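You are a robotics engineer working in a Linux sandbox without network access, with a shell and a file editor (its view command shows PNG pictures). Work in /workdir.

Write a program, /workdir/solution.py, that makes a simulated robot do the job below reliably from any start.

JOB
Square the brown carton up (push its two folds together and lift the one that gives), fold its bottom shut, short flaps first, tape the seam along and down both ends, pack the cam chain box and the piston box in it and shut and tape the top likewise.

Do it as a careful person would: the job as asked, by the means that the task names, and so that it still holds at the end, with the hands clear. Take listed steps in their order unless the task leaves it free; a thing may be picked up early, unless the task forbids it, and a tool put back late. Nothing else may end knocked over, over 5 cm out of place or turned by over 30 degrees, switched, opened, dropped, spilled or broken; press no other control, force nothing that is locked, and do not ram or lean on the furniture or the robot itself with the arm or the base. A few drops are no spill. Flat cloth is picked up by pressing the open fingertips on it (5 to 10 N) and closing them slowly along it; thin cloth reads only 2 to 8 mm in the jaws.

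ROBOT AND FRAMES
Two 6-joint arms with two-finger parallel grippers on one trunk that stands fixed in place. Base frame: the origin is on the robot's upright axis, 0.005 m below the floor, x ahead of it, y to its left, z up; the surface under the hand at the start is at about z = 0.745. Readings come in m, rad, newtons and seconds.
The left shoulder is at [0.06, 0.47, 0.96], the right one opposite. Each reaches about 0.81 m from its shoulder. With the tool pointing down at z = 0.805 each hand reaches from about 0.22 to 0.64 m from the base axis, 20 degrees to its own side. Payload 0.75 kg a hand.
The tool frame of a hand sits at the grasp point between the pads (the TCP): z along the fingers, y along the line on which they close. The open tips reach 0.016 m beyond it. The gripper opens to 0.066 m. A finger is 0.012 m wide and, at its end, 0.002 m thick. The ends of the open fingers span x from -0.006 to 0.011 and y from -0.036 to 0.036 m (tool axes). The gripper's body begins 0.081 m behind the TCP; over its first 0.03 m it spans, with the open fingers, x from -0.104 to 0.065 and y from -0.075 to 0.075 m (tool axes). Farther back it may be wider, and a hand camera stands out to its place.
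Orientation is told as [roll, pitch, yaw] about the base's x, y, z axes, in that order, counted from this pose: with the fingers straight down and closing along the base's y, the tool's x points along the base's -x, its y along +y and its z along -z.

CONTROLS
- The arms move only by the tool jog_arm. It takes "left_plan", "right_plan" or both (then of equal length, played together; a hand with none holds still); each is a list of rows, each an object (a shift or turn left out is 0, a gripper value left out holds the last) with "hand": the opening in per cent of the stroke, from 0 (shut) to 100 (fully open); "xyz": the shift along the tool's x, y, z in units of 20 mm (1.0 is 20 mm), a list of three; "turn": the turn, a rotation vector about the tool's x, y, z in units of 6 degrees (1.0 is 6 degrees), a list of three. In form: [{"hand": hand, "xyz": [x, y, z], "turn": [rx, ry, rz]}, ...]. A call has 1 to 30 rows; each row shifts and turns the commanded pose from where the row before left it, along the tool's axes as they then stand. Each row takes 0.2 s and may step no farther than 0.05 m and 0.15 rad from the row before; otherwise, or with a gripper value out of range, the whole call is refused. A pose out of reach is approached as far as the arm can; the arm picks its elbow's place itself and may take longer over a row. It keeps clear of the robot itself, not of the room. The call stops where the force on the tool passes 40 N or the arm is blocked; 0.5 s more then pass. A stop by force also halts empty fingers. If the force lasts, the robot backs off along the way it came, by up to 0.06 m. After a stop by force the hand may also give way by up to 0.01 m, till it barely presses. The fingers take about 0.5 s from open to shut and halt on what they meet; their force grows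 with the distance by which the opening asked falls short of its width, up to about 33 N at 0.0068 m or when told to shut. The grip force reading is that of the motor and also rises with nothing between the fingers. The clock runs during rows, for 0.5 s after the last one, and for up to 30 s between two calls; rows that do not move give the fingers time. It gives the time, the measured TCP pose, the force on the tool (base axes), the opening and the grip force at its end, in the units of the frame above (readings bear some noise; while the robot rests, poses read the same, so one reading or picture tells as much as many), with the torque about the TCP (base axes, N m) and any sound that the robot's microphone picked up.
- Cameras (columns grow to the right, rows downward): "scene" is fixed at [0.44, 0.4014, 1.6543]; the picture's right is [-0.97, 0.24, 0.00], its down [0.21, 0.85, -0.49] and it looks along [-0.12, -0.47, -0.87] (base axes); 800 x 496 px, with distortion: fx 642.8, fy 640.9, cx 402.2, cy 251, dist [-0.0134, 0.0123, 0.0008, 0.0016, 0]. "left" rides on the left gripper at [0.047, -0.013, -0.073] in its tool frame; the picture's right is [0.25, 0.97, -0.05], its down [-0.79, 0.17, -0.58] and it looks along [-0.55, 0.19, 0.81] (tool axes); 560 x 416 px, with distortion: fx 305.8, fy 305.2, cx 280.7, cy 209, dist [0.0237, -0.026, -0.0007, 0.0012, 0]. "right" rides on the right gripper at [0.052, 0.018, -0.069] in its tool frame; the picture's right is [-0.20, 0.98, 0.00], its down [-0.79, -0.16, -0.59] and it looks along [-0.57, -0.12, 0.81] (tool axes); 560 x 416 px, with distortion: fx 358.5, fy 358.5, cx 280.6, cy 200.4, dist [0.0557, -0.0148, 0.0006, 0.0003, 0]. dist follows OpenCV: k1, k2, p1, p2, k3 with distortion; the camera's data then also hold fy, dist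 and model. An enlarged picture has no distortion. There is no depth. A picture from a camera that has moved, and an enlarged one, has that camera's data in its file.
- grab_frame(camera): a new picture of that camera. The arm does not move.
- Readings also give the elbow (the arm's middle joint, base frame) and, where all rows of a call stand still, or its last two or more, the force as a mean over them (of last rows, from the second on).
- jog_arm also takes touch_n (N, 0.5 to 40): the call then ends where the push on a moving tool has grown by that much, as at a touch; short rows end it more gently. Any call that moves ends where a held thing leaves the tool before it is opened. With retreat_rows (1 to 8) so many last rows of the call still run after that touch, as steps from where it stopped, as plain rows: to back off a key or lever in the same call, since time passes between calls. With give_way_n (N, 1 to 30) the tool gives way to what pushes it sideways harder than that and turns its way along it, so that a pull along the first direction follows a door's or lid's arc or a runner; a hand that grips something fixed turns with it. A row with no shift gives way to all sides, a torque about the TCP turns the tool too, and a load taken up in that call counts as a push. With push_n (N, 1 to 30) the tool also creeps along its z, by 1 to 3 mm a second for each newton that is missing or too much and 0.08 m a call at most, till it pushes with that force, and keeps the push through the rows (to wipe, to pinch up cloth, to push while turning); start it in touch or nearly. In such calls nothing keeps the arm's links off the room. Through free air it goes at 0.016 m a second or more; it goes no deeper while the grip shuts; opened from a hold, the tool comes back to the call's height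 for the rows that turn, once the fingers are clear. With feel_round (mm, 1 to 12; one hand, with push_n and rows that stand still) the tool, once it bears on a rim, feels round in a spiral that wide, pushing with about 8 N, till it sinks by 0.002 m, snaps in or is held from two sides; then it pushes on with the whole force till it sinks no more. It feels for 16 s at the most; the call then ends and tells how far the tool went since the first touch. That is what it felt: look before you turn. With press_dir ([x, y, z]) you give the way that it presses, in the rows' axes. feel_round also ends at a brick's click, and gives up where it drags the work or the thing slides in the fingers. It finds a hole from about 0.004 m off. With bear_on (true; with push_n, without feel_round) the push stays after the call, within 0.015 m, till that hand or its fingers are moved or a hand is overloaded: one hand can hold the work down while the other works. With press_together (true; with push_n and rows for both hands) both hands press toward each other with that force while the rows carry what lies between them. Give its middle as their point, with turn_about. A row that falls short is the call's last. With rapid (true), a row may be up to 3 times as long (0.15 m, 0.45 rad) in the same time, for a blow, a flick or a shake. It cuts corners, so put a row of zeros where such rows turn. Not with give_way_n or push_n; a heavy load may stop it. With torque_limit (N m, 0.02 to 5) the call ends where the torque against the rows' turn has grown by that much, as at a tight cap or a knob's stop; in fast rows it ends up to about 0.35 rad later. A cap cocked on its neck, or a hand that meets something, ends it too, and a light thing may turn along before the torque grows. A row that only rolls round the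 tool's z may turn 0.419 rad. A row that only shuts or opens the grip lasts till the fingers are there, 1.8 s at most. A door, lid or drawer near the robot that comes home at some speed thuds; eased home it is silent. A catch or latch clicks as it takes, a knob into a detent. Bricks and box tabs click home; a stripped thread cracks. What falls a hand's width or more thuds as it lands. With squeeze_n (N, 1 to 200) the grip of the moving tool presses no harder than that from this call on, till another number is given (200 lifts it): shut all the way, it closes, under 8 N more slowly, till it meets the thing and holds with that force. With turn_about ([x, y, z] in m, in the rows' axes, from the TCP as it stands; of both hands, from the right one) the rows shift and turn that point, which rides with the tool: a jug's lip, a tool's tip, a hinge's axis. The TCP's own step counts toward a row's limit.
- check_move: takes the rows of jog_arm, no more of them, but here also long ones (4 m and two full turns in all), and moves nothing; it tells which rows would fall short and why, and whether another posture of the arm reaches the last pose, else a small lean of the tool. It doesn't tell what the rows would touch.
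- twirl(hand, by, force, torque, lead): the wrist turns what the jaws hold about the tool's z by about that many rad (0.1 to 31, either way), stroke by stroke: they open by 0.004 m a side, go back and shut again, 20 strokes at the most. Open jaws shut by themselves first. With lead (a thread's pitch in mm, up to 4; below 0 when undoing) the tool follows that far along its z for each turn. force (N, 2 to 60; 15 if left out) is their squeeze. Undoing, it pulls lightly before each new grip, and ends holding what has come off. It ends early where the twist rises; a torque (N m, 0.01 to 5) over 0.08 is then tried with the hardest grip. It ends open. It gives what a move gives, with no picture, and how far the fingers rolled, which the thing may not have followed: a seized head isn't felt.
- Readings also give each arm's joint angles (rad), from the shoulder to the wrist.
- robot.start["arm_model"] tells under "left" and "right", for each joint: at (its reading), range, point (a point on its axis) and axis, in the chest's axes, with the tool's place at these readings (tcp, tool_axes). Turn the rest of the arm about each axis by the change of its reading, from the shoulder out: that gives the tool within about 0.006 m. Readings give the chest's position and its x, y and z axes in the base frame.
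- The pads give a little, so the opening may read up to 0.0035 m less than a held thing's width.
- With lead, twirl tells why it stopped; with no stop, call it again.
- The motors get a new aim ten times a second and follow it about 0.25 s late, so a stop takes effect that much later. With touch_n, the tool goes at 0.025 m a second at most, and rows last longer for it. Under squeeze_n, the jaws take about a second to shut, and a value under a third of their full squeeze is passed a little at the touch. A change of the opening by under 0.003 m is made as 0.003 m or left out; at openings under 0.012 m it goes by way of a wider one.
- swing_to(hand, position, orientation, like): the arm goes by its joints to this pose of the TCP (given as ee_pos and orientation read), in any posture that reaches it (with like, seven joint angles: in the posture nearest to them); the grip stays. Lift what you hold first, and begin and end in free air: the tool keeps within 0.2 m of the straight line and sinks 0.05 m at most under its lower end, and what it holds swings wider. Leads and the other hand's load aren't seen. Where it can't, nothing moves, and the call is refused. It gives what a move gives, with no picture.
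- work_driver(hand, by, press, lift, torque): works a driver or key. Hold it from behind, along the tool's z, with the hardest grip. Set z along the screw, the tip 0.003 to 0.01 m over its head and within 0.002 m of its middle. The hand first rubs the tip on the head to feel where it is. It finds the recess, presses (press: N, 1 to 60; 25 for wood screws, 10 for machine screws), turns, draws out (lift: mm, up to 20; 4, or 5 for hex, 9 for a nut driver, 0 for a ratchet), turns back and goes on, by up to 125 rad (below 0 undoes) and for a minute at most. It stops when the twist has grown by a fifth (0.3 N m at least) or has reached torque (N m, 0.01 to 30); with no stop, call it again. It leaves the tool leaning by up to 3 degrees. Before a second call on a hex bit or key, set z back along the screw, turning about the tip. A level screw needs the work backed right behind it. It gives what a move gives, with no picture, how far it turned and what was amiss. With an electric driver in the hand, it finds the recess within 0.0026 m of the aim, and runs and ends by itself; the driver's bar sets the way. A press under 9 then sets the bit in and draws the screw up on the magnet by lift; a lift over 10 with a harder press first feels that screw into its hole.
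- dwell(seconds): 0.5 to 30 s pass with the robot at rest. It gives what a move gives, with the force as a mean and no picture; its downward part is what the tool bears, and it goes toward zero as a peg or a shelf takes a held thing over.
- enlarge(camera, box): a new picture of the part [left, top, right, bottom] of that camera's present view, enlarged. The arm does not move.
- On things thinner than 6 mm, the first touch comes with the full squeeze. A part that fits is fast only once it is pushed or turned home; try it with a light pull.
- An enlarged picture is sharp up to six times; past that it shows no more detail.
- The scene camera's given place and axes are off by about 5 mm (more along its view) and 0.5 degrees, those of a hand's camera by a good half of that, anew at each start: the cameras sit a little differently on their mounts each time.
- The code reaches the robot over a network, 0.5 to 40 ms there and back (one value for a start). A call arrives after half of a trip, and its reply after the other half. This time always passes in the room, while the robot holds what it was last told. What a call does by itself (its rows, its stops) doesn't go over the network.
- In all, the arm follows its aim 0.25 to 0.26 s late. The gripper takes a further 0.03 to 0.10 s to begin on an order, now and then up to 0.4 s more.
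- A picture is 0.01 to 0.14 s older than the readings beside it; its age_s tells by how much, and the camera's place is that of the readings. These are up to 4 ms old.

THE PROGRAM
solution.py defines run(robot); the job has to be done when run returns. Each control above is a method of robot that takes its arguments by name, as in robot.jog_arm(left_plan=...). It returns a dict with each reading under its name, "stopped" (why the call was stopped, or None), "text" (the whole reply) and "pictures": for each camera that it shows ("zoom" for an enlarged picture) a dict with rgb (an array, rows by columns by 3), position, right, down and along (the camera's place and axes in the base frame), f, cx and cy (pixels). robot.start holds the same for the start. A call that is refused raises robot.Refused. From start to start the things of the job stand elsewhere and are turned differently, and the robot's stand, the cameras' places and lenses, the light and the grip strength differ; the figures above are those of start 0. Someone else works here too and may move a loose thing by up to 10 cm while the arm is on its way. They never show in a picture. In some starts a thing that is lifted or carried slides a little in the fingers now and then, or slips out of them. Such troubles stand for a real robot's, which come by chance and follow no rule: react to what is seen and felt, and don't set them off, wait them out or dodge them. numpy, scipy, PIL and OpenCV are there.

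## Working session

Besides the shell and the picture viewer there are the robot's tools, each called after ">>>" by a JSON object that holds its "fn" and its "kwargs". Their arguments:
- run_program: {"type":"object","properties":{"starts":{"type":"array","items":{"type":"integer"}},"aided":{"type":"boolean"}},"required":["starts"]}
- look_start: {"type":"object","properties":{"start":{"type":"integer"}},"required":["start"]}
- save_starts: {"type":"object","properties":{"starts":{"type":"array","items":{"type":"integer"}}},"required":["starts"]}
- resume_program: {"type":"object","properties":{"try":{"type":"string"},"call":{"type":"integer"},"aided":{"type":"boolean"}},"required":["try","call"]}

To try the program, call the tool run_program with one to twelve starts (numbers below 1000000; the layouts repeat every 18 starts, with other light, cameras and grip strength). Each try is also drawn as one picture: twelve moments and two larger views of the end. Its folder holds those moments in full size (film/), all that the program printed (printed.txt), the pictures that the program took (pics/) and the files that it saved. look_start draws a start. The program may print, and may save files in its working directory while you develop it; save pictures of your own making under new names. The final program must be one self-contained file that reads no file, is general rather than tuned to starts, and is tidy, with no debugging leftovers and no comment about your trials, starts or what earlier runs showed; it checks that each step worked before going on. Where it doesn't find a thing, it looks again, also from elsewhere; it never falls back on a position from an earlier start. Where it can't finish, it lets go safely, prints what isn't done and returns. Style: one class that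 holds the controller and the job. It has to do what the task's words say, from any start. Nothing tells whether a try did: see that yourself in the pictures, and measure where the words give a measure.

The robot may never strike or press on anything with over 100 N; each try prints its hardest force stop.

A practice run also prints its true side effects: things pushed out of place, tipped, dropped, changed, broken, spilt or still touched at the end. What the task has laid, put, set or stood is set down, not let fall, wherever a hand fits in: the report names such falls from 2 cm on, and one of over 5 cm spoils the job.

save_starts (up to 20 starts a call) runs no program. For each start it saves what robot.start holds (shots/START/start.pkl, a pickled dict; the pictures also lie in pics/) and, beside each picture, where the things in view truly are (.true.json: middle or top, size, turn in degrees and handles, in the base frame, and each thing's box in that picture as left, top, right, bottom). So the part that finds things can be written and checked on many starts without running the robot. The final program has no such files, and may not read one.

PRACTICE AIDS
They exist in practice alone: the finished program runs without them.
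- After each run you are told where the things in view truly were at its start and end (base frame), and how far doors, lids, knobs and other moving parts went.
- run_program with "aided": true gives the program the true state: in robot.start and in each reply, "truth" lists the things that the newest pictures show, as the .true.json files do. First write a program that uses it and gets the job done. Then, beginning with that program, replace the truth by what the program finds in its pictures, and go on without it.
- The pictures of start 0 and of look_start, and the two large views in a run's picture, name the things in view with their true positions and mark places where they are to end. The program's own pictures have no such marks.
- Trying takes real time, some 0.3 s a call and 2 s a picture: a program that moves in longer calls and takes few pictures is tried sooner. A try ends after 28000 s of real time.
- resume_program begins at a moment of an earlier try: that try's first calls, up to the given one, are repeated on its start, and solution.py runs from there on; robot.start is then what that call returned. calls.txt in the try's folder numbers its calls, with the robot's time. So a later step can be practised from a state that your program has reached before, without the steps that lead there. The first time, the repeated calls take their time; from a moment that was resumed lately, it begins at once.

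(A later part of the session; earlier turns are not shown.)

View /workdir/view/a.png

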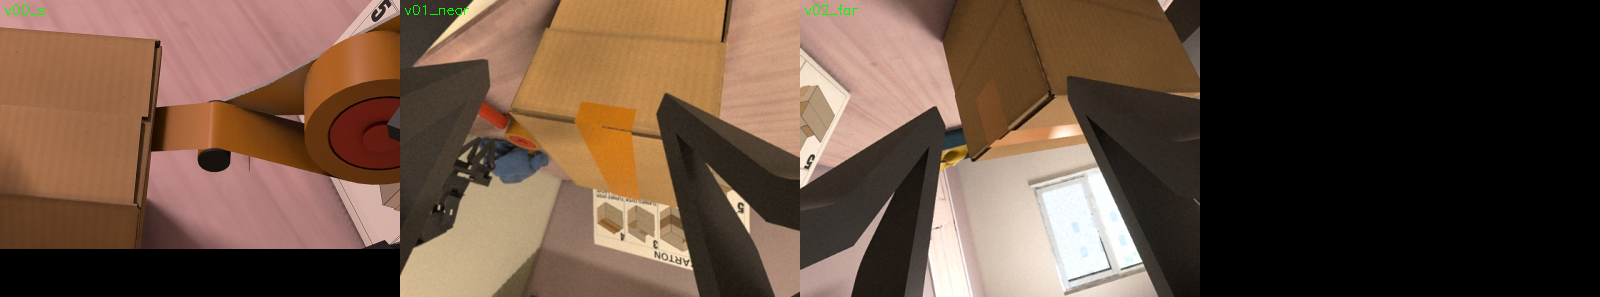

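```bash
cd /workdir && ls && cat lib.py
```

```text
__pycache__
ctl.py
dry.py
fit.py
idf.py
idf2.py
job.py
kin.py
last.sh
lib.py
mont.py
pics
runs
sfm.py
shots
solution.py
start0
tab.py
view
"""Development helpers (not part of the final program)."""
import numpy as np, cv2, pickle
from scipy.spatial.transform import Rotation as Rot
np.set_printoptions(precision=4, suppress=True, linewidth=200)
A=lambda *v: np.array(v,float)
X,Y,Z=np.eye(3)
R0=np.diag([-1.,1,-1])
D=np.pi/180
SH={'left':A(.06,.47,.96),'right':A(.06,-.47,.96)}
LO=A(-3.054,-1.815,.035,-3.054,-1.8326,-3.054); HI=A(3.054,1.2217,3.1067,3.054,2.199,3.054)
def rv(v): return Rot.from_rotvec(v).as_matrix()
def lg(R): return Rot.from_matrix(R).as_rotvec()
def unit(v): return v/np.linalg.norm(v)
def from_rpy(o): return Rot.from_euler('xyz',o).as_matrix()@R0
def to_rpy(R): return Rot.from_matrix(R@R0.T).as_euler('xyz')
def frame(z,x=None,y=None):
    z=unit(np.array(z,float))
    if x is not None:
        y=unit(np.cross(z,x)); x=np.cross(y,z)
    else:
        x=unit(np.cross(y,z)); y=np.cross(z,x)
    return np.column_stack([x,y,z])
def Rz(a): c,s=np.cos(a),np.sin(a); return np.array([[c,-s,0],[s,c,0],[0,0,1.]])
def Ry(a): c,s=np.cos(a),np.sin(a); return np.array([[c,0,s],[0,1.,0],[-s,0,c]])
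def Rx(a): c,s=np.cos(a),np.sin(a); return np.array([[1.,0,0],[0,c,-s],[0,s,c]])
def q6(h,j):
    q=np.array(j,float)[[0,1,3,4,5,6]]
    return q*A(-1,1,1,-1,1,-1) if h=='left' else q
def fk(h,q,full=False):
    R1=Rz(q[0]); R2=R1@Ry(q[1]); e=SH[h]+R2@A(.0595,0,.3); R3=R2@Ry(q[2]); w=e+.3*R3[:,2]
    R4=R3@Rz(q[3]); R5=R4@Ry(q[4]); R=R5@Rz(q[5]); p=w+.1997*R[:,2]
    if full: return p,R,[SH[h],SH[h],e,w,w,w],[Z,R1[:,1],R1[:,1],R3[:,2],R4[:,1],R[:,2]]
    return p,R
def wrap(a): return (a+np.pi)%(2*np.pi)-np.pi
def ik(h,p,R):
    w=p-.1997*R[:,2]-SH[h]; a=np.hypot(.0595,.3); off=np.arctan2(.0595,.3); d=np.linalg.norm(w)
    c=(d*d-a*a-.09)/(2*a*.3)
    if abs(c)>1: return []
    b=np.arccos(c); q1=np.arctan2(w[1],w[0])
    q2=np.arctan2(np.hypot(w[0],w[1]),w[2])-np.arctan2(.3*np.sin(b),a+.3*np.cos(b))-off; q3=b+off
    M=(Rz(q1)@Ry(q2+q3)).T@R
    q5=np.arccos(np.clip(M[2,2],-1,1)); q4=np.arctan2(M[1,2],M[0,2]); q7=np.arctan2(M[2,1],-M[2,0])
    S=[A(q1,q2,q3,q4,q5,q7),A(q1,q2,q3,wrap(q4+np.pi),-q5,wrap(q7+np.pi))]
    return [q for q in S if (q>=LO).all() and (q<=HI).all()]
def project(c,P):
    P=np.asarray(P,float)-c['position']; z=P@c['along']; x=P@c['right']/z; y=P@c['down']/z
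    if 'dist' in c:
        k1,k2,p1,p2,k3=c['dist']; r=x*x+y*y; g=1+k1*r+k2*r*r+k3*r**3
        x,y=x*g+2*p1*x*y+p2*(r+2*x*x),y*g+p1*(r+2*y*y)+2*p2*x*y
    return np.stack([c['cx']+c['f']*x,c['cy']+c.get('fy',c['f'])*y],-1)
def ray(c,uv):
    uv=np.asarray(uv,float); K=np.array([[c['f'],0,c['cx']],[0,c.get('fy',c['f']),c['cy']],[0,0,1]])
    n=cv2.undistortPoints(uv.reshape(-1,1,2),K,np.array(c.get('dist',np.zeros(5)),float)).reshape(uv.shape)
    return n[...,:1]*np.array(c['right'])+n[...,1:]*np.array(c['down'])+np.array(c['along'])
def onz(c,uv,z):
    d=ray(c,uv); o=np.array(c['position']); return o+d*((z-o[2])/d[...,2:])
class Ctl:
    def __init__(s,robot):
        s.robot=robot; s.r=robot.start; s.cmd={}; s.n=0
        for h in SH: s.cmd[h]=s.pose(h)
        if s.r['time_s']==0:
            s.scene()
            for h in SH: s.swing(h,*s.cmd[h])
        else:
            import glob,os
            for d in sorted(glob.glob('/workdir/runs/*/trace.pkl'))[::-1]:
                m=[t for t in trace(d.split('/')[-2]) if -.01<s.r['time_s']-t[1]['time_s']<.5 and ('left_ee_pos' not in s.r or max(abs(A(*s.r[h+'_ee_pos'])-t[1][h+'_ee_pos']).max() for h in SH)<.0006)]
                if m: s.cmd=m[-1][0]; print('cmd from',d); break
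    def swing(s,h,p,R,**kw):
        s.r=s.robot.swing_to(hand=h,position=list(map(float,p)),orientation=to_rpy(R).tolist(),**kw); s.cmd[h]=(np.array(p,float),R)
        pickle.dump((dict(s.cmd),{k:v for k,v in s.r.items() if k!='pictures'},kw),open('trace.pkl','ab'))
    def pose(s,h): return np.array(s.r[h+'_ee_pos']),from_rpy(s.r[h+'_orientation'])
    def q(s,h): return q6(h,s.r[h+'_joint angles'])
    def F(s,h): return np.array(s.r.get(h+'_mean force',s.r[h+'_wrist_force']))
    def T(s,name):
        for t in s.r['truth']:
            if t['name'].endswith(name): return t
    def show(s,h,tag=''):
        p,R=s.pose(h); c,Rc=s.cmd[h]
        f=lambda v,n=0:'('+' '.join(f'{x:.{n}f}' for x in v)+')'
        print(f"{tag} t={s.r['time_s']} {h[0]} p={f(p*1e3)} e={f((p-c)*1e3)} r={f(lg(R@Rc.T)/D)} F={f(s.F(h))} o={s.r[h+'_opening']*1e3:.1f}")
    def play(s,paths,grip=None,**kw):
        n=len(next(iter(paths.values())))
        for i in range(0,n,30):
            plans={}
            for h,path in paths.items():
                p,R=s.cmd[h]; rows=[]
                for p1,R1 in path[i:i+30]:
                    rows.append({'xyz':(R.T@(p1-p)/.02).tolist(),'turn':(lg(R.T@R1)/(6*D)).tolist()}); p,R=p1,R1
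                if grip and h in grip and i==0: rows[0]['hand']=grip[h]
                plans[h+'_plan']=rows; s.cmd[h]=(p,R)
            s.r=s.robot.jog_arm(**plans,**kw)
            pickle.dump((dict(s.cmd),{k:v for k,v in s.r.items() if k!='pictures'},kw),open('trace.pkl','ab'))
            for l in s.r['text'].split('\n'):
                if 'out of reach' in l: print('REACH',l)
            if s.r['stopped']:
                print('STOP',s.r['stopped'].replace(' (the readings are from after the stop)',''))
                for h in paths: s.cmd[h]=s.pose(h)
                return False
        return True
    def go(s,step=.03,turn=.12,grip=None,left=None,right=None,**kw):
        """left/right: a pose or list of poses (p,R); R may be None."""
        W={h:(w if isinstance(w,list) else [w]) for h,w in (('left',left),('right',right)) if w is not None}
        cur={h:s.cmd[h] for h in W}; paths={h:[] for h in W}
        for k in range(len(next(iter(W.values())))):
            tg={h:(np.array(W[h][k][0],float),cur[h][1] if W[h][k][1] is None else W[h][k][1]) for h in W}
            n=max(1,*[int(np.ceil(max(np.linalg.norm(tg[h][0]-cur[h][0])/step,np.linalg.norm(lg(tg[h][1]@cur[h][1].T))/turn)-1e-6)) for h in W])
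            for h in W:
                w=lg(tg[h][1]@cur[h][1].T)
                paths[h]+=[(cur[h][0]+(tg[h][0]-cur[h][0])*t,rv(w*t)@cur[h][1]) for t in np.arange(1,n+1)/n]
            cur=tg
        return s.play(paths,grip,**kw)
    def to(s,h,p,R=None,**kw): return s.go(**{h:(p,R)},**kw)
    def by(s,h,d,**kw): return s.to(h,s.cmd[h][0]+np.array(d,float),**kw)
    def joint_to(s,h,p,R,pick=None,grip=None):
        q0=min(ik(h,*s.cmd[h]),key=lambda q:abs(q-s.q(h)).sum()); S=ik(h,np.array(p,float),R)
        assert S,('unreachable',h,p)
        q1=min(S,key=pick or (lambda q:abs(q-q0).sum()))
        n=2
        while True:
            path=[fk(h,q0+(q1-q0)*t) for t in np.arange(n+1)/n]
            if all(np.linalg.norm(a[0]-b[0])<.04 and np.linalg.norm(lg(a[1].T@b[1]))<.13 for a,b in zip(path,path[1:])) and abs(q1-q0).max()/n<.2: break
            n+=1
        return s.play({h:path[1:]},grip and {h:grip})
    def grip(s,h,v,n=2,**kw):
        s.r=s.robot.jog_arm(**{h+'_plan':[{'hand':v}]+[{}]*n},**kw)
    def wait(s,t=.5): s.r=s.robot.dwell(seconds=t)
    def pic(s,cam,name=None,at=None,size=None,box=None):
        if at is not None:
            c=s.scene(); u=project(c,at); w=size*c['f']/((np.array(at)-c['position'])@c['along'])/2
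            w=min(w,399); hh=w*.62; u=np.clip(u,[w,hh],[800-w,496-hh]); box=[int(u[0]-w),int(u[1]-hh),int(u[0]+w),int(u[1]+hh)]
        r=s.robot.enlarge(camera=cam,box=box) if box else s.robot.grab_frame(camera=cam)
        c=r['pictures']['zoom' if box else cam]
        if 'truth' in r: s.r['truth']=r['truth']
        if name:
            cv2.imwrite(f'v{s.n:02d}_{name}.png',c['rgb'][...,::-1])
            pickle.dump((c,{k:v for k,v in s.r.items() if k!='pictures'}),open(f'v{s.n:02d}_{name}.pkl','wb')); s.n+=1
        return c
    def scene(s):
        if not hasattr(s,'_scene'):
            s._scene=s.robot.start.get('pictures',{}).get('scene') or s.pic('scene')
        return s._scene
def ortho(c,o,u,v,w,h,res,grid=None):
    """Picture of the plane through o (centre) with image right=u, up=v."""
    nx,ny=int(w/res),int(h/res); a,b=np.meshgrid((np.arange(nx)-nx/2)*res,(ny/2-np.arange(ny))*res)
    m=project(c,np.array(o)+a[...,None]*u+b[...,None]*v).astype(np.float32)
    im=cv2.remap(np.ascontiguousarray(c['rgb'][...,::-1]),m[...,0],m[...,1],cv2.INTER_CUBIC)
    if grid:
        for i in range(-100,100):
            for j in range(-100,100):
                x,y=int(nx/2+i*grid/res),int(ny/2-j*grid/res)
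                if 0<=x<nx and 0<=y<ny: cv2.circle(im,(x,y),2 if i%5==0 and j%5==0 else 0,(255,255,0) if i or j else (0,0,255),-1)
    return im
def quiet():
    import sys
    sys.stdout=open('log.txt','w',buffering=1)
def state(c,tag='',only='wbt'):
    o=[]
    for t in c.r['truth']:
        n=t['name']
        if 'now' in t and n.split()[3][0] in only: o.append(''.join(w[0] if w!='back' else 'k' for w in n.split()[2:4])+f"={t['now']:.1f}")
    C=c.T(' carton')
    print('  ',tag,' '.join(sorted(o,key=lambda x:x[1]+x[0])),C and (C['centre'],C['yaw'],C['tilt']))
def touch(c,h,d,dist,n=4,back=0):
    """Move along d till the push grows by n newtons."""
    d=unit(np.array(d,float)); p,R=c.cmd[h]; k=int(np.ceil(dist/.003))
    hit=not c.play({h:[(p+d*dist*(i+1)/k,R) for i in range(k)]},touch_n=n)
    c.show(h,'touch' if hit else 'NO touch')
    if back: c.by(h,-d*back)
    return hit
def jac(h,q):
    p,R,pts,ax=fk(h,q,True)
    return np.array([np.r_[np.cross(a,p-o),a] for o,a in zip(pts,ax)]).T
def trace(d):
    import glob
    f=open(glob.glob(f'/workdir/runs/{d}*')[0]+'/trace.pkl','rb'); o=[]
    while True:
        try: o.append(pickle.load(f))
        except EOFError: return o

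# ---------- collision model ----------
def hand_balls(o=.066,cam=(.05,0,-.071)):
    B=[]
    for s in (-1,1):
        y=lambda t:s*(o/2+t)
        B+=[(-.001,y(.001),.014,.002),(.007,y(.001),.014,.002),(-.003,y(.002),.003,.005),(.007,y(.002),.003,.005),(-.007,y(.004),-.012,.007),(.008,y(.004),-.012,.007),
            (-.013,y(.006),-.03,.009),(.011,y(.006),-.03,.009),(-.019,y(.009),-.052,.012),(.017,y(.009),-.052,.012),(0,y(.009),-.07,.02)]
    B+=[(x,y,-.096,.016) for x in (-.008,.008) for y in np.linspace(-.062,.062,7)]
    B+=[(-.02,0,-.108,.031),(-.094,0,-.112,.031),(-.06,0,-.125,.016),(*cam,.016),(0,0,-.15,.032),(0,0,-.2,.04)]
    return np.array(B)
def balls(h,q,H):
    p,R,pts,ax=fk(h,q,True); s,e,w=pts[0],pts[2],pts[3]
    return np.vstack([np.c_[p+H[:,:3]@R.T,H[:,3]],[[*(e+(w-e)*t),.04] for t in np.linspace(0,.85,7)]])
def box_dist(B,box):
    c,R,half=box; d=abs((B[:,:3]-c)@R)-half
    return np.linalg.norm(np.maximum(d,0),axis=1)+np.minimum(d.max(1),0)-B[:,3]
def world(T,z0):
    O={'table':(A(.6,0,z0-.05),np.eye(3),A(.5,1.2,.05)),'deck':(A(0,0,.81),np.eye(3),A(.19,.65,.025))}
    for t in T.values():
        n=t['name']
        if 'size' in t and 'centre' in t and len(t['size'])==3 and n!='brown carton': O[n]=(A(*t['centre']),Rz(t['yaw']*D),A(*t['size'])/2)
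        elif 'shirt' in n: O[n]=(A(*t['centre']),np.eye(3),A(.1,.11,.05))
    return O
def clearance(h,q,O,H,other=None,why=False):
    B=balls(h,q,H); d={n:box_dist(B,b).min() for n,b in O.items()}
    if other is not None: d['arm']=(np.linalg.norm(B[:,None,:3]-other[:,:3],axis=2)-B[:,None,3]-other[:,3]).min()
    n=len(H); d['self']=(np.linalg.norm(B[n-5,:3]-B[n:,:3],axis=1)-.031-.03).min()+.03
    d['base']=box_dist(B[:n],(SH[h]+A(0,0,.05),np.eye(3),A(.07,.07,.2))).min()
    k=min(d,key=d.get)
    return (d[k],k) if why else d[k]
def plan(h,q0,q1,O,H,other,margin=.025,seed=0):
    g=np.random.default_rng(seed); f=lambda q:clearance(h,q,O,H,other)
    m=min(margin,f(q0)-.002,f(q1)-.002)
    def free(a,b):
        n=int(abs(b-a).max()/.06)+2; Q=[a+(b-a)*t for t in np.linspace(0,1,n)]
        return all(f(Q[i])>=m for i in g.permutation(n))
    if free(q0,q1): return [q1]
    for k in range(400):
        s=.1+k*.004
        a=np.clip(q0+A(0,-.3,-.1,0,0,0)*g.uniform(0,2)+g.normal(0,s,6)*.5,LO+.1,HI-.1); b=np.clip(q1+A(0,-.3,-.1,0,0,0)*g.uniform(0,2)+g.normal(0,s,6)*.5,LO+.1,HI-.1)
        a[2]=max(a[2],.45); b[2]=max(b[2],.45)
        if f(a)>m and f(b)>m and free(q0,a) and free(b,q1) and free(a,b):
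            return [a,q1] if free(a,q1) else [b,q1] if free(q0,b) else [a,b,q1]
    raise RuntimeError('no path')
OTHER={'left':'right','right':'left'}
def travel(c,h,q1,O,extra=None,margin=.025):
    H=hand_balls(c.r[h+'_opening']); o=OTHER[h]
    if extra is not None: H=np.vstack([extra,H])
    q=c.q(h)
    for w in plan(h,q,q1,O,H,balls(o,c.q(o),hand_balls(c.r[o+'_opening'])),margin):
        n=int(abs(w-q).max()/1.0)+1
        for t in np.arange(1,n+1)/n:
            x=q+(w-q)*t; j=x*A(-1,1,1,-1,1,-1) if h=='left' else x
            c.swing(h,*fk(h,x),like=np.insert(j,2,0).tolist())
        q=w
```

```bash
cd /workdir && cat ctl.py && cat job.py && cat dry.py && cat last.sh
```

```text
"""Dev controller in true (calibrated) space with friction and sag feed-forward."""
from lib import *
from idf2 import grav
import glob,os
FRIC=A(3.5,17,8.8,5,5.2,5)*1e-3; SAG=A(0,3.3,1.9,10,6.5,10)*1e-3; KJ=A(123,135,200,30,68,25)
OFF={14:{'left':A(5.8,0,-3.2,-5.1,-4.7,-14.7),'right':A(17.4,.1,-4.9,-52.5,-4.4,-25.4)},
     5:{'left':A(17.7,-5.8,-.6,-39.5,7.2,-33.8),'right':A(10.6,-4.4,-5.6,-32.6,14.3,-3.1)},
     12:{'left':A(-10,19,-4,27.3,8.8,-34.9),'right':A(16.4,15.4,-.3,-60.1,14.5,-13.2)}}
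fm=lambda v,n=0:'('+' '.join(f'{x:.{n}f}' for x in v)+')'
class Stop(Exception): pass
class C2(Ctl):
    KEEP=('cmd','goal','sgn','bias','off','TT','mem','load')
    def __init__(s,robot):
        s.robot=robot; s.r=robot.start; s.n=0
        s.start=int(os.getcwd().split('start')[-1])
        if s.r['time_s']==0:
            s.off={h:OFF.get(s.start,{h:np.zeros(6)})[h]*1e-3 for h in SH}; s.TT={}; s.mem={}; s.load={h:None for h in SH}
            s.cmd={h:s.read(h) for h in SH}; s.goal={h:s.q(h) for h in SH}; s.sgn={h:np.zeros(6) for h in SH}; s.bias={h:np.zeros(6) for h in SH}
            s.took(s.r); s.scene()
            for h in SH: s.swing(h,s.goal[h])
        else:
            for d in sorted(glob.glob(f'/workdir/runs/*start{s.start}/tr2.pkl'))[::-1]:
                m=[t for t in tr2(d) if abs(s.r['time_s']-t[1]['time_s'])<.06 and ('left_ee_pos' not in s.r or max(abs(A(*s.r[h+'_ee_pos'])-t[1][h+'_ee_pos']).max() for h in SH)<.0006)]
                if m: s.__dict__.update(m[-1][0]); s.r=m[-1][1]; print('state from',d); break
            else: raise RuntimeError('no state')
    def took(s,r):
        s.r=r
        for t in r.get('truth',[]): s.TT[t['name']]=dict(t,time=r['time_s'])
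        s.save()
    def save(s): pickle.dump(({k:getattr(s,k) for k in s.KEEP},{k:v for k,v in s.r.items() if k!='pictures'}),open('tr2.pkl','ab'))
    def T(s,name):
        for n,t in s.TT.items():
            if n.endswith(name): return t
    def read(s,h): return np.array(s.r[h+'_ee_pos']),from_rpy(s.r[h+'_orientation'])
    def q(s,h):
        q=q6(h,s.r[h+'_joint angles']); p,R=s.read(h); p0,Rq=fk(h,q); J=jac(h,q)
        return q+np.linalg.solve(J.T@J+1e-3*np.eye(6),J.T@np.r_[p-p0,lg(R@Rq.T)])+s.off[h]
    def pose(s,h): return fk(h,s.q(h))
    def aim(s,h): return fk(h,s.goal[h])
    def order(s,h,q):
        """The pose to command so that the joints truly come to q."""
        s.sgn[h]=np.clip(s.sgn[h]+(q-s.goal[h])/.001,-1,1); s.goal[h]=q
        c=q-s.off[h]-SAG*grav(h,q)+FRIC*s.sgn[h]+s.bias[h]
        if s.load[h]:
            m,o=s.load[h]; f=-9.81*m*Z; c=c-jac(h,q).T@np.r_[f,np.cross(fk(h,q)[1]@o,f)]/KJ
        return c
    def swing(s,h,q):
        c=s.order(h,q); p,R=fk(h,c); j=c*A(-1,1,1,-1,1,-1) if h=='left' else c
        r=s.robot.swing_to(hand=h,position=p.tolist(),orientation=to_rpy(R).tolist(),like=np.insert(j,2,0).tolist()); s.cmd[h]=(p,R); s.took(r)
    def ext(s,h):
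        """Outside force on the tool, judged by how far the joints lag."""
        q=s.q(h); J=jac(h,q)[:3]; w=1/A(.25,.45,.55,.15,.2,.15)
        return np.linalg.lstsq(J.T*w[:,None],KJ*(q-s.goal[h])*w,rcond=None)[0]
    def show(s,h,tag=''):
        p,R=s.pose(h); c,Rc=s.aim(h)
        print(f"{tag} t={s.r['time_s']} {h[0]} p={fm(p*1e3)} e={fm((p-c)*1e3)} r={fm(lg(R@Rc.T)/D)} X={fm(s.ext(h))} F={fm(s.F(h))} o={s.r[h+'_opening']*1e3:.1f}")
    def play(s,Q,grip=None,**kw):
        """Q: per hand a list of true joint vectors, equally long."""
        n=len(next(iter(Q.values()))); rows={h:[] for h in Q}; states=[]
        for i in range(n):
            tg={h:fk(h,s.order(h,Q[h][i])) for h in Q}
            k=max(int(max(np.linalg.norm(tg[h][0]-s.cmd[h][0])/.048,np.linalg.norm(lg(s.cmd[h][1].T@tg[h][1]))/.145))+1 for h in Q)
            for j in range(k,0,-1):
                for h in Q:
                    p,R=s.cmd[h]; d=(tg[h][0]-p)/j; w=lg(R.T@tg[h][1])/j
                    rows[h].append({'xyz':(R.T@d/.02).tolist(),'turn':(w/(6*D)).tolist()}); s.cmd[h]=(p+d,R@rv(w))
                states.append(dict(s.cmd))
        for h in grip or {}: rows[h][0]['hand']=grip[h]
        for i in range(0,len(states),30):
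            s.cmd=dict(states[min(i+29,len(states)-1)])
            s.took(s.robot.jog_arm(**{h+'_plan':rows[h][i:i+30] for h in Q},**kw))
            for l in s.r['text'].split('\n'):
                if 'out of reach' in l or 'ound' in l or 'heard' in l: print('NOTE',l)
            if s.r['stopped']:
                print('STOP',s.r['stopped'].replace(' (the readings are from after the stop)',''))
                for h in SH:
                    if h in s.r['stopped'] or h in Q and OTHER[h] not in s.r['stopped']: s.cmd[h]=s.read(h); s.goal[h]=s.q(h); s.sgn[h]*=0
                s.save(); return False
        return True
    def solve(s,h,p,R,near):
        S=ik(h,p,R)
        if not S: raise Stop(f'unreachable {h} {p}')
        q=min(S,key=lambda q:abs(q-near).max())
        if abs(q-near).max()>.8: raise Stop(f'wrist flips {h} {p} {near} {q}')
        return q
    def go(s,step=.02,turn=.1,grip=None,left=None,right=None,**kw):
        W={h:(w if isinstance(w,list) else [w]) for h,w in (('left',left),('right',right)) if w is not None}
        cur={h:s.aim(h) for h in W}; Q={h:[s.goal[h]] for h in W}
        for k in range(len(next(iter(W.values())))):
            tg={h:(np.array(W[h][k][0],float),cur[h][1] if W[h][k][1] is None else W[h][k][1]) for h in W}
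            n=max(1,*[int(np.ceil(max(np.linalg.norm(tg[h][0]-cur[h][0])/step,np.linalg.norm(lg(tg[h][1]@cur[h][1].T))/turn)-1e-6)) for h in W])
            for h in W:
                w=lg(tg[h][1]@cur[h][1].T)
                for t in np.arange(1,n+1)/n: Q[h].append(s.solve(h,cur[h][0]+(tg[h][0]-cur[h][0])*t,rv(w*t)@cur[h][1],Q[h][-1]))
            cur=tg
        return s.play({h:Q[h][1:] for h in Q},grip,**kw)
    def by(s,h,d,**kw): return s.to(h,s.aim(h)[0]+np.array(d,float),**kw)
    def settle(s,*hs,tol=.001):
        for i in range(3):
            H=[h for h in hs if np.linalg.norm(s.pose(h)[0]-s.aim(h)[0])>tol]
            if not H: break
            for h in H:
                e=s.goal[h]-s.q(h); m=abs(e)>A(.001,.0012,.0015,.003,.003,.006); s.bias[h]=s.bias[h]+e*m; s.sgn[h]=np.where(m,np.sign(e),s.sgn[h])
            s.play({h:[s.goal[h]] for h in H})
    def grip(s,h,v,n=2,**kw): s.took(s.robot.jog_arm(**{h+'_plan':[{'hand':v}]+[{}]*n},**kw))
    def wait(s,t=.5): s.took(s.robot.dwell(seconds=t))
    def mark(s,tag):
        s.wait(); print('MARK',tag,s.r['time_s'])
    def travel(s,h,p,R,O,extra=None,margin=.025,pick=None,grip=None):
        S=ik(h,np.array(p,float),R)
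        if not S: raise Stop(f'unreachable {h} {p}')
        q=s.goal[h]; q1=min(S,key=pick or (lambda a:abs(a[3:]).sum()*.3+abs(a-q).sum())); o=OTHER[h]; s.bias[h]=np.zeros(6)
        H=hand_balls(s.r[h+'_opening']); Q=[]
        if extra is not None: H=np.vstack([extra,H])
        for w in plan(h,q,q1,O,H,balls(o,s.q(o),hand_balls(s.r[o+'_opening'])),margin):
            n=int(abs(w-q).max()/1.0)+1
            for t in np.arange(1,n+1)/n:
                a=Q[-1] if Q else s.goal[h]; b=q+(w-q)*t
                if a[4]*b[4]<0 or min(abs(a[4]),abs(b[4]))<.2:
                    if Q: s.play({h:Q}); Q=[]
                    try: s.swing(h,b); continue
                    except s.robot.Refused: print('refused'); s.goal[h]=a
                k=int(max(abs(b-a)[:3].sum()/.09,abs(b-a)[3:].sum()/.13))+1; Q+=[a+(b-a)*(i+1)/k for i in range(k)]
            q=w
        if Q: s.play({h:Q})
        if grip is not None: s.grip(h,grip)
    def state(s,tag='',only='wbt'):
        o=[]
        for n,t in s.TT.items():
            if 'now' in t and 'carton' in n and n.split()[3][0] in only: o.append(''.join(w[0] if w!='back' else 'k' for w in n.split()[2:4])+f"={t['now']:.1f}"+'?'*(t['time']<s.r['time_s']-.01))
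        m,R=carton(s)
        print('  ',tag,' '.join(sorted([x for x in o if x[:2] not in ('kw','rw')],key=lambda x:x[1]+x[0])),fm(m*1e3),'u',fm(R[:,0],2),'t',fm(R[:,2],2))
def tr2(d):
    f=open(d if d.endswith('pkl') else glob.glob(f'/workdir/runs/{d}*')[0]+'/tr2.pkl','rb'); o=[]
    while True:
        try: o.append(pickle.load(f))
        except EOFError: return o
TIP=A(.003,0,.016)
def look(c,h,at,eye,O,up=-Z,**kw):
    cam=c.pic(h); p,Rs=c.read(h); cp=Rs.T@(cam['position']-p); al=Rs.T@cam['along']
    R=frame(at-eye,x=up)@frame(rv(Y*.15)@al,x=X).T
    c.travel(h,eye-R@cp,R,O,**kw)
def zoom(c,h,name,at,size):
    k=c.pic(h)
    if h!='scene':
        (p,R),(p1,R1)=c.read(h),c.pose(h); at=p+R@R1.T@(at-p1)
    H,W=k['rgb'].shape[:2]; u=project(k,at); w=min(size*k['f']/((at-k['position'])@k['along'])/2,W/2-1); hh=min(w*.7,H/2-1); u=np.clip(u,[w,hh],[W-w,H-hh])
    return c.pic(h,name,box=[int(u[0]-w),int(u[1]-hh),int(u[0]+w),int(u[1]+hh)])
def carton(c):
    """Centre and axes (u long, w across, t toward the top flaps) of the squared carton, from the truth."""
    L=c.T('left wall'); l,r=A(*L['centre']),A(*c.T('right wall')['centre']); u=unit(r-l); t=-unit(A(*L['axis']))
    if min(L['time'],c.T('right wall')['time'])<c.r['time_s']-.01: print('STALE',end=' ')
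    return (l+r)/2,np.column_stack([u,np.cross(t,u),t])
ROLLER=A(.141,-.05,0)
def grasp(c):
    G=c.T('gun'); p,R=c.pose('right'); g=(A(*G['centre'])-p)@R; d=g-(A(*G['handles'][0])-p)@R; x=unit(d*A(1,0,1))
    print('   grasp',fm(g*1e3),round(np.arctan2(x[2],abs(x[0]))/D,1),round(d[1]*1e3,1),'STALE'*(G['time']<c.r['time_s']-.01))
    y=-Y*np.sign(x[0]); return g,np.column_stack([x,y,np.cross(x,y)])
def gunR(d,b): return frame(np.cross(Z,d),x=-Z*np.cos(b*D)-d*np.sin(b*D))
def gunballs(g,Rg): return np.array([[*(g+Rg@A(*b[:3])),b[3]] for b in ((.0365,.009,0,.06),(.135,-.045,0,.032),(.09,-.03,0,.035),(-.14,-.0175,0,.025),(-.1,-.0175,0,.025))])
"""Aided steps (dev)."""
from ctl import *
sg={'left':1,'right':-1}; DRY='dry' in os.getcwd(); UP=lambda q:-q[4]; DOWN=lambda q:q[4]
RG=np.diag([1.,-1,-1])
class Job(C2):
    def box(c):
        """centre, u (toward right/far end), v (left/far side), up-flap name"""
        if DRY and 'box' in c.mem: return c.mem['box']
        m,R=carton(c); u=R[:,0]*np.sign(R[:,0]@A(1,-1,0)); u=unit(u*A(1,1,0))
        return m,u,np.cross(Z,u)
    def O(c,top=.14,gun=False):
        z0=c.mem.setdefault('z0',c.T('chain box')['foot_top_z'][0]); m,u,v=c.box(); O=world(c.TT,z0)
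        O['carton']=(A(m[0],m[1],(m[2]+top+z0)/2),np.c_[u,v,Z],A(.125,.09,(m[2]+top-z0)/2))
        if not gun: del O[c.T('gun')['name']]
        return O
    def take_gun(c):
        h='right'; G=c.T('gun'); Rw=Rz(G['yaw']*D); g=A(*G['centre']); p=g+Rw@A(-.052,-.0175,-.002)
        R=rv(unit((p-SH[h])*A(1,1,0))*(8*D+c.off[h][3]))@Rw@RG
        c.travel(h,p+.08*Z,R,c.O(gun=True),pick=DOWN,grip=80); c.to(h,p); c.grip(h,0,4,squeeze_n=200); c.pic(h); c.wait(); grasp(c); print(c.goal[h]/D)
        k=A(.146,-.058,-.029); tip=g+Rw@k; gam=lg(Rw.T@R@RG)[1]; Rg=(Ry(gam)@RG).T; g0=Rg@Rw.T@(g-p); kt=g0+Rg@k
        R1=gunR(A(-.6,.8,0),35)@Rg.T; w=lg(R1@R.T); tip=(p+R@kt)*A(1,1,0)+tip*Z
        way=[(tip+.002*Z-rv(w*t)@R@kt,rv(w*t)@R) for t in np.linspace(.1,1,10)]
        c.go(right=way); grasp(c); c.mem['way']=[(p,R)]+way
        c.load[h]=(.26,g0+Rg@A(.02,0,0)); c.by(h,.06*Z); c.mem['grasp']=g0,Rg; c.regrasp(); c.mark('gun')
    def regrasp(c):
        if not DRY: c.mem['grasp']=grasp(c)
    def put_gun(c):
        h='right'; way=c.mem['way']; c.travel(h,way[-1][0]+.06*Z,way[-1][1],c.O(.06),extra=gunballs(*c.mem['grasp']),pick=DOWN)
        c.to(h,*way[-1]); c.load[h]=None; c.go(right=way[::-1]); c.grip(h,80); c.by(h,.08*Z); print(c.T('gun'))
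    def at(c,s,z,b):
        m,u,v=c.mem['lane']; g0,Rg=c.mem['grasp']; R=gunR(-u,b)@Rg.T
        return m-u*s+(.0535+z)*Z-R@(g0+Rg@ROLLER),R
    def on(c,s,z,psi,b,F,gap=0):
        """roller on the outline point (s,z) whose normal is psi from up toward travel, pressing with F"""
        n=A(np.sin(psi*D),np.cos(psi*D)); y=A(-np.cos(b*D),np.sin(b*D))
        return c.at(*(A(s,z)+(.0125+gap)*n-F*(n/500+y*(y@n)/280)),b)
    def rel(c,tag,pic=False):
        h='right'; m,u,v=c.box(); p,R=c.pose(h); M=np.c_[-u,v,Z]; print(tag,'X',fm(c.ext(h)@M),'F',fm(c.F(h)@M),'T',round(A(*c.r['right_ft_torque'])@v,2),'L',fm(c.ext('left')@M),end=' ')
        g0,Rg=grasp(c); ro=p+R@(g0+Rg@ROLLER); c.state('roller '+fm((ro-m-.0535*Z)@M*1e3),c.mem.get('side','b'))
        if pic: c.pic('scene','s',at=ro,size=.3)
    def L(c,s,l,z,R):
        m,u,v=c.mem['lane']; return m-u*s+l*v+(.0535+z)*Z-R@TIP,R
    def hold(c):
        m,u,v=c.mem['lane']=c.box(); O=c.O(.115)
        c.travel('right',*c.at(-.17,-.055,0),O,extra=gunballs(*c.mem['grasp']),pick=DOWN); c.regrasp()
        R=frame(u-1.3*Z,x=-Z); c.travel('left',*c.L(.07,0,.1,R),O,pick=UP,grip=100); c.to('left',*c.L(.07,0,-.02,R),step=.006); c.show('left'); c.state('hold'); c.mark('hold')
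    def long_pose(c,h,a,r=.06):
        m,u,v=c.mem['lane']; n=-sg[h]*v; p=m-.087*n+.05*Z; R=frame(n*.75-Z*.65,x=Z); a=a*D
        return p+r*(Z*np.cos(a)+n*np.sin(a))+.003*(Z*np.sin(a)-n*np.cos(a))-R@TIP,R
"""python3 dry.py RUN CALL | START : kinematic dry run of solution.py (reach and path errors only)."""
import sys,os,runpy,gc,shutil,io,traceback
sys.path.insert(0,'/workdir')
import lib,ctl
from ctl import *
if len(sys.argv)>2:
    d=glob.glob(f'/workdir/runs/{sys.argv[1]}*')[0]; n=int(d.split('start')[-1])
    t=[float(l.split()[1]) for l in open(d+'/calls.txt') if l.split()[0]==sys.argv[2]][0]
    st=[x[1] for x in tr2(d+'/tr2.pkl') if abs(x[1]['time_s']-t)<.06][-1]
else: n=int(sys.argv[1]); st=None
S=pickle.load(open(f'/workdir/shots/{n}/start.pkl','rb'))
if st is None:
    from tab import truth
    st=dict(S,truth=list(truth(n).values()))
C=[]; init=ctl.C2.__init__
def ini(s,r): C.append(s); init(s,r)
ctl.C2.__init__=ini
class Robot:
    Refused=KeyError; start=dict(st,pictures=S['pictures']); t=st['time_s']
    def __getattr__(s,name):
        def f(**kw):
            r=dict(st); s.t+=1; r['time_s']=s.t; r['stopped']=None; r['text']=''; c=C[0]; r['pictures']=dict(S['pictures'])
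            for h in SH:
                q=c.goal[h]-c.off[h]; p,R=fk(h,q); r[h+'_ee_pos']=p.tolist(); r[h+'_orientation']=to_rpy(R).tolist()
                r[h+'_joint angles']=np.insert(q*A(-1,1,1,-1,1,-1) if h=='left' else q,2,0).tolist()
                M=R@from_rpy(S[h+'_orientation']).T; k=dict(S['pictures'][h]); k['position']=p+M@(A(*k['position'])-S[h+'_ee_pos'])
                for a in ('right','down','along'): k[a]=M@k[a]
                r['pictures'][h]=k
            r['pictures']['zoom']=r['pictures'].get(kw.get('camera'))
            return r
        return f
w=f'/tmp/dry_start{n}'; shutil.rmtree(w,ignore_errors=True); os.makedirs(w); os.chdir(w); out=sys.stdout
try: runpy.run_path('/workdir/solution.py')['run'](Robot()); print('dry ok',file=out)
except Exception: print(''.join(l for l in traceback.format_exc().splitlines(True)[3:] if not l.startswith('    ')),file=out); os.system('tail -1 log.txt'); sys.exit(1)
#!/bin/bash
# last.sh [cols] [width]: log of the last run and a montage of its saved pictures
cd /workdir; d=$(ls -d runs/* | sort -V | tail -1); echo $d; cat $d/log.txt | cut -c1-${3:-260}
rm -f view/a.png; ls $d/v*.png >/dev/null 2>&1 && python3 mont.py view/a.png ${1:-3} ${2:-530} $d/v*.png; tail -1 $d/calls.txt
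```

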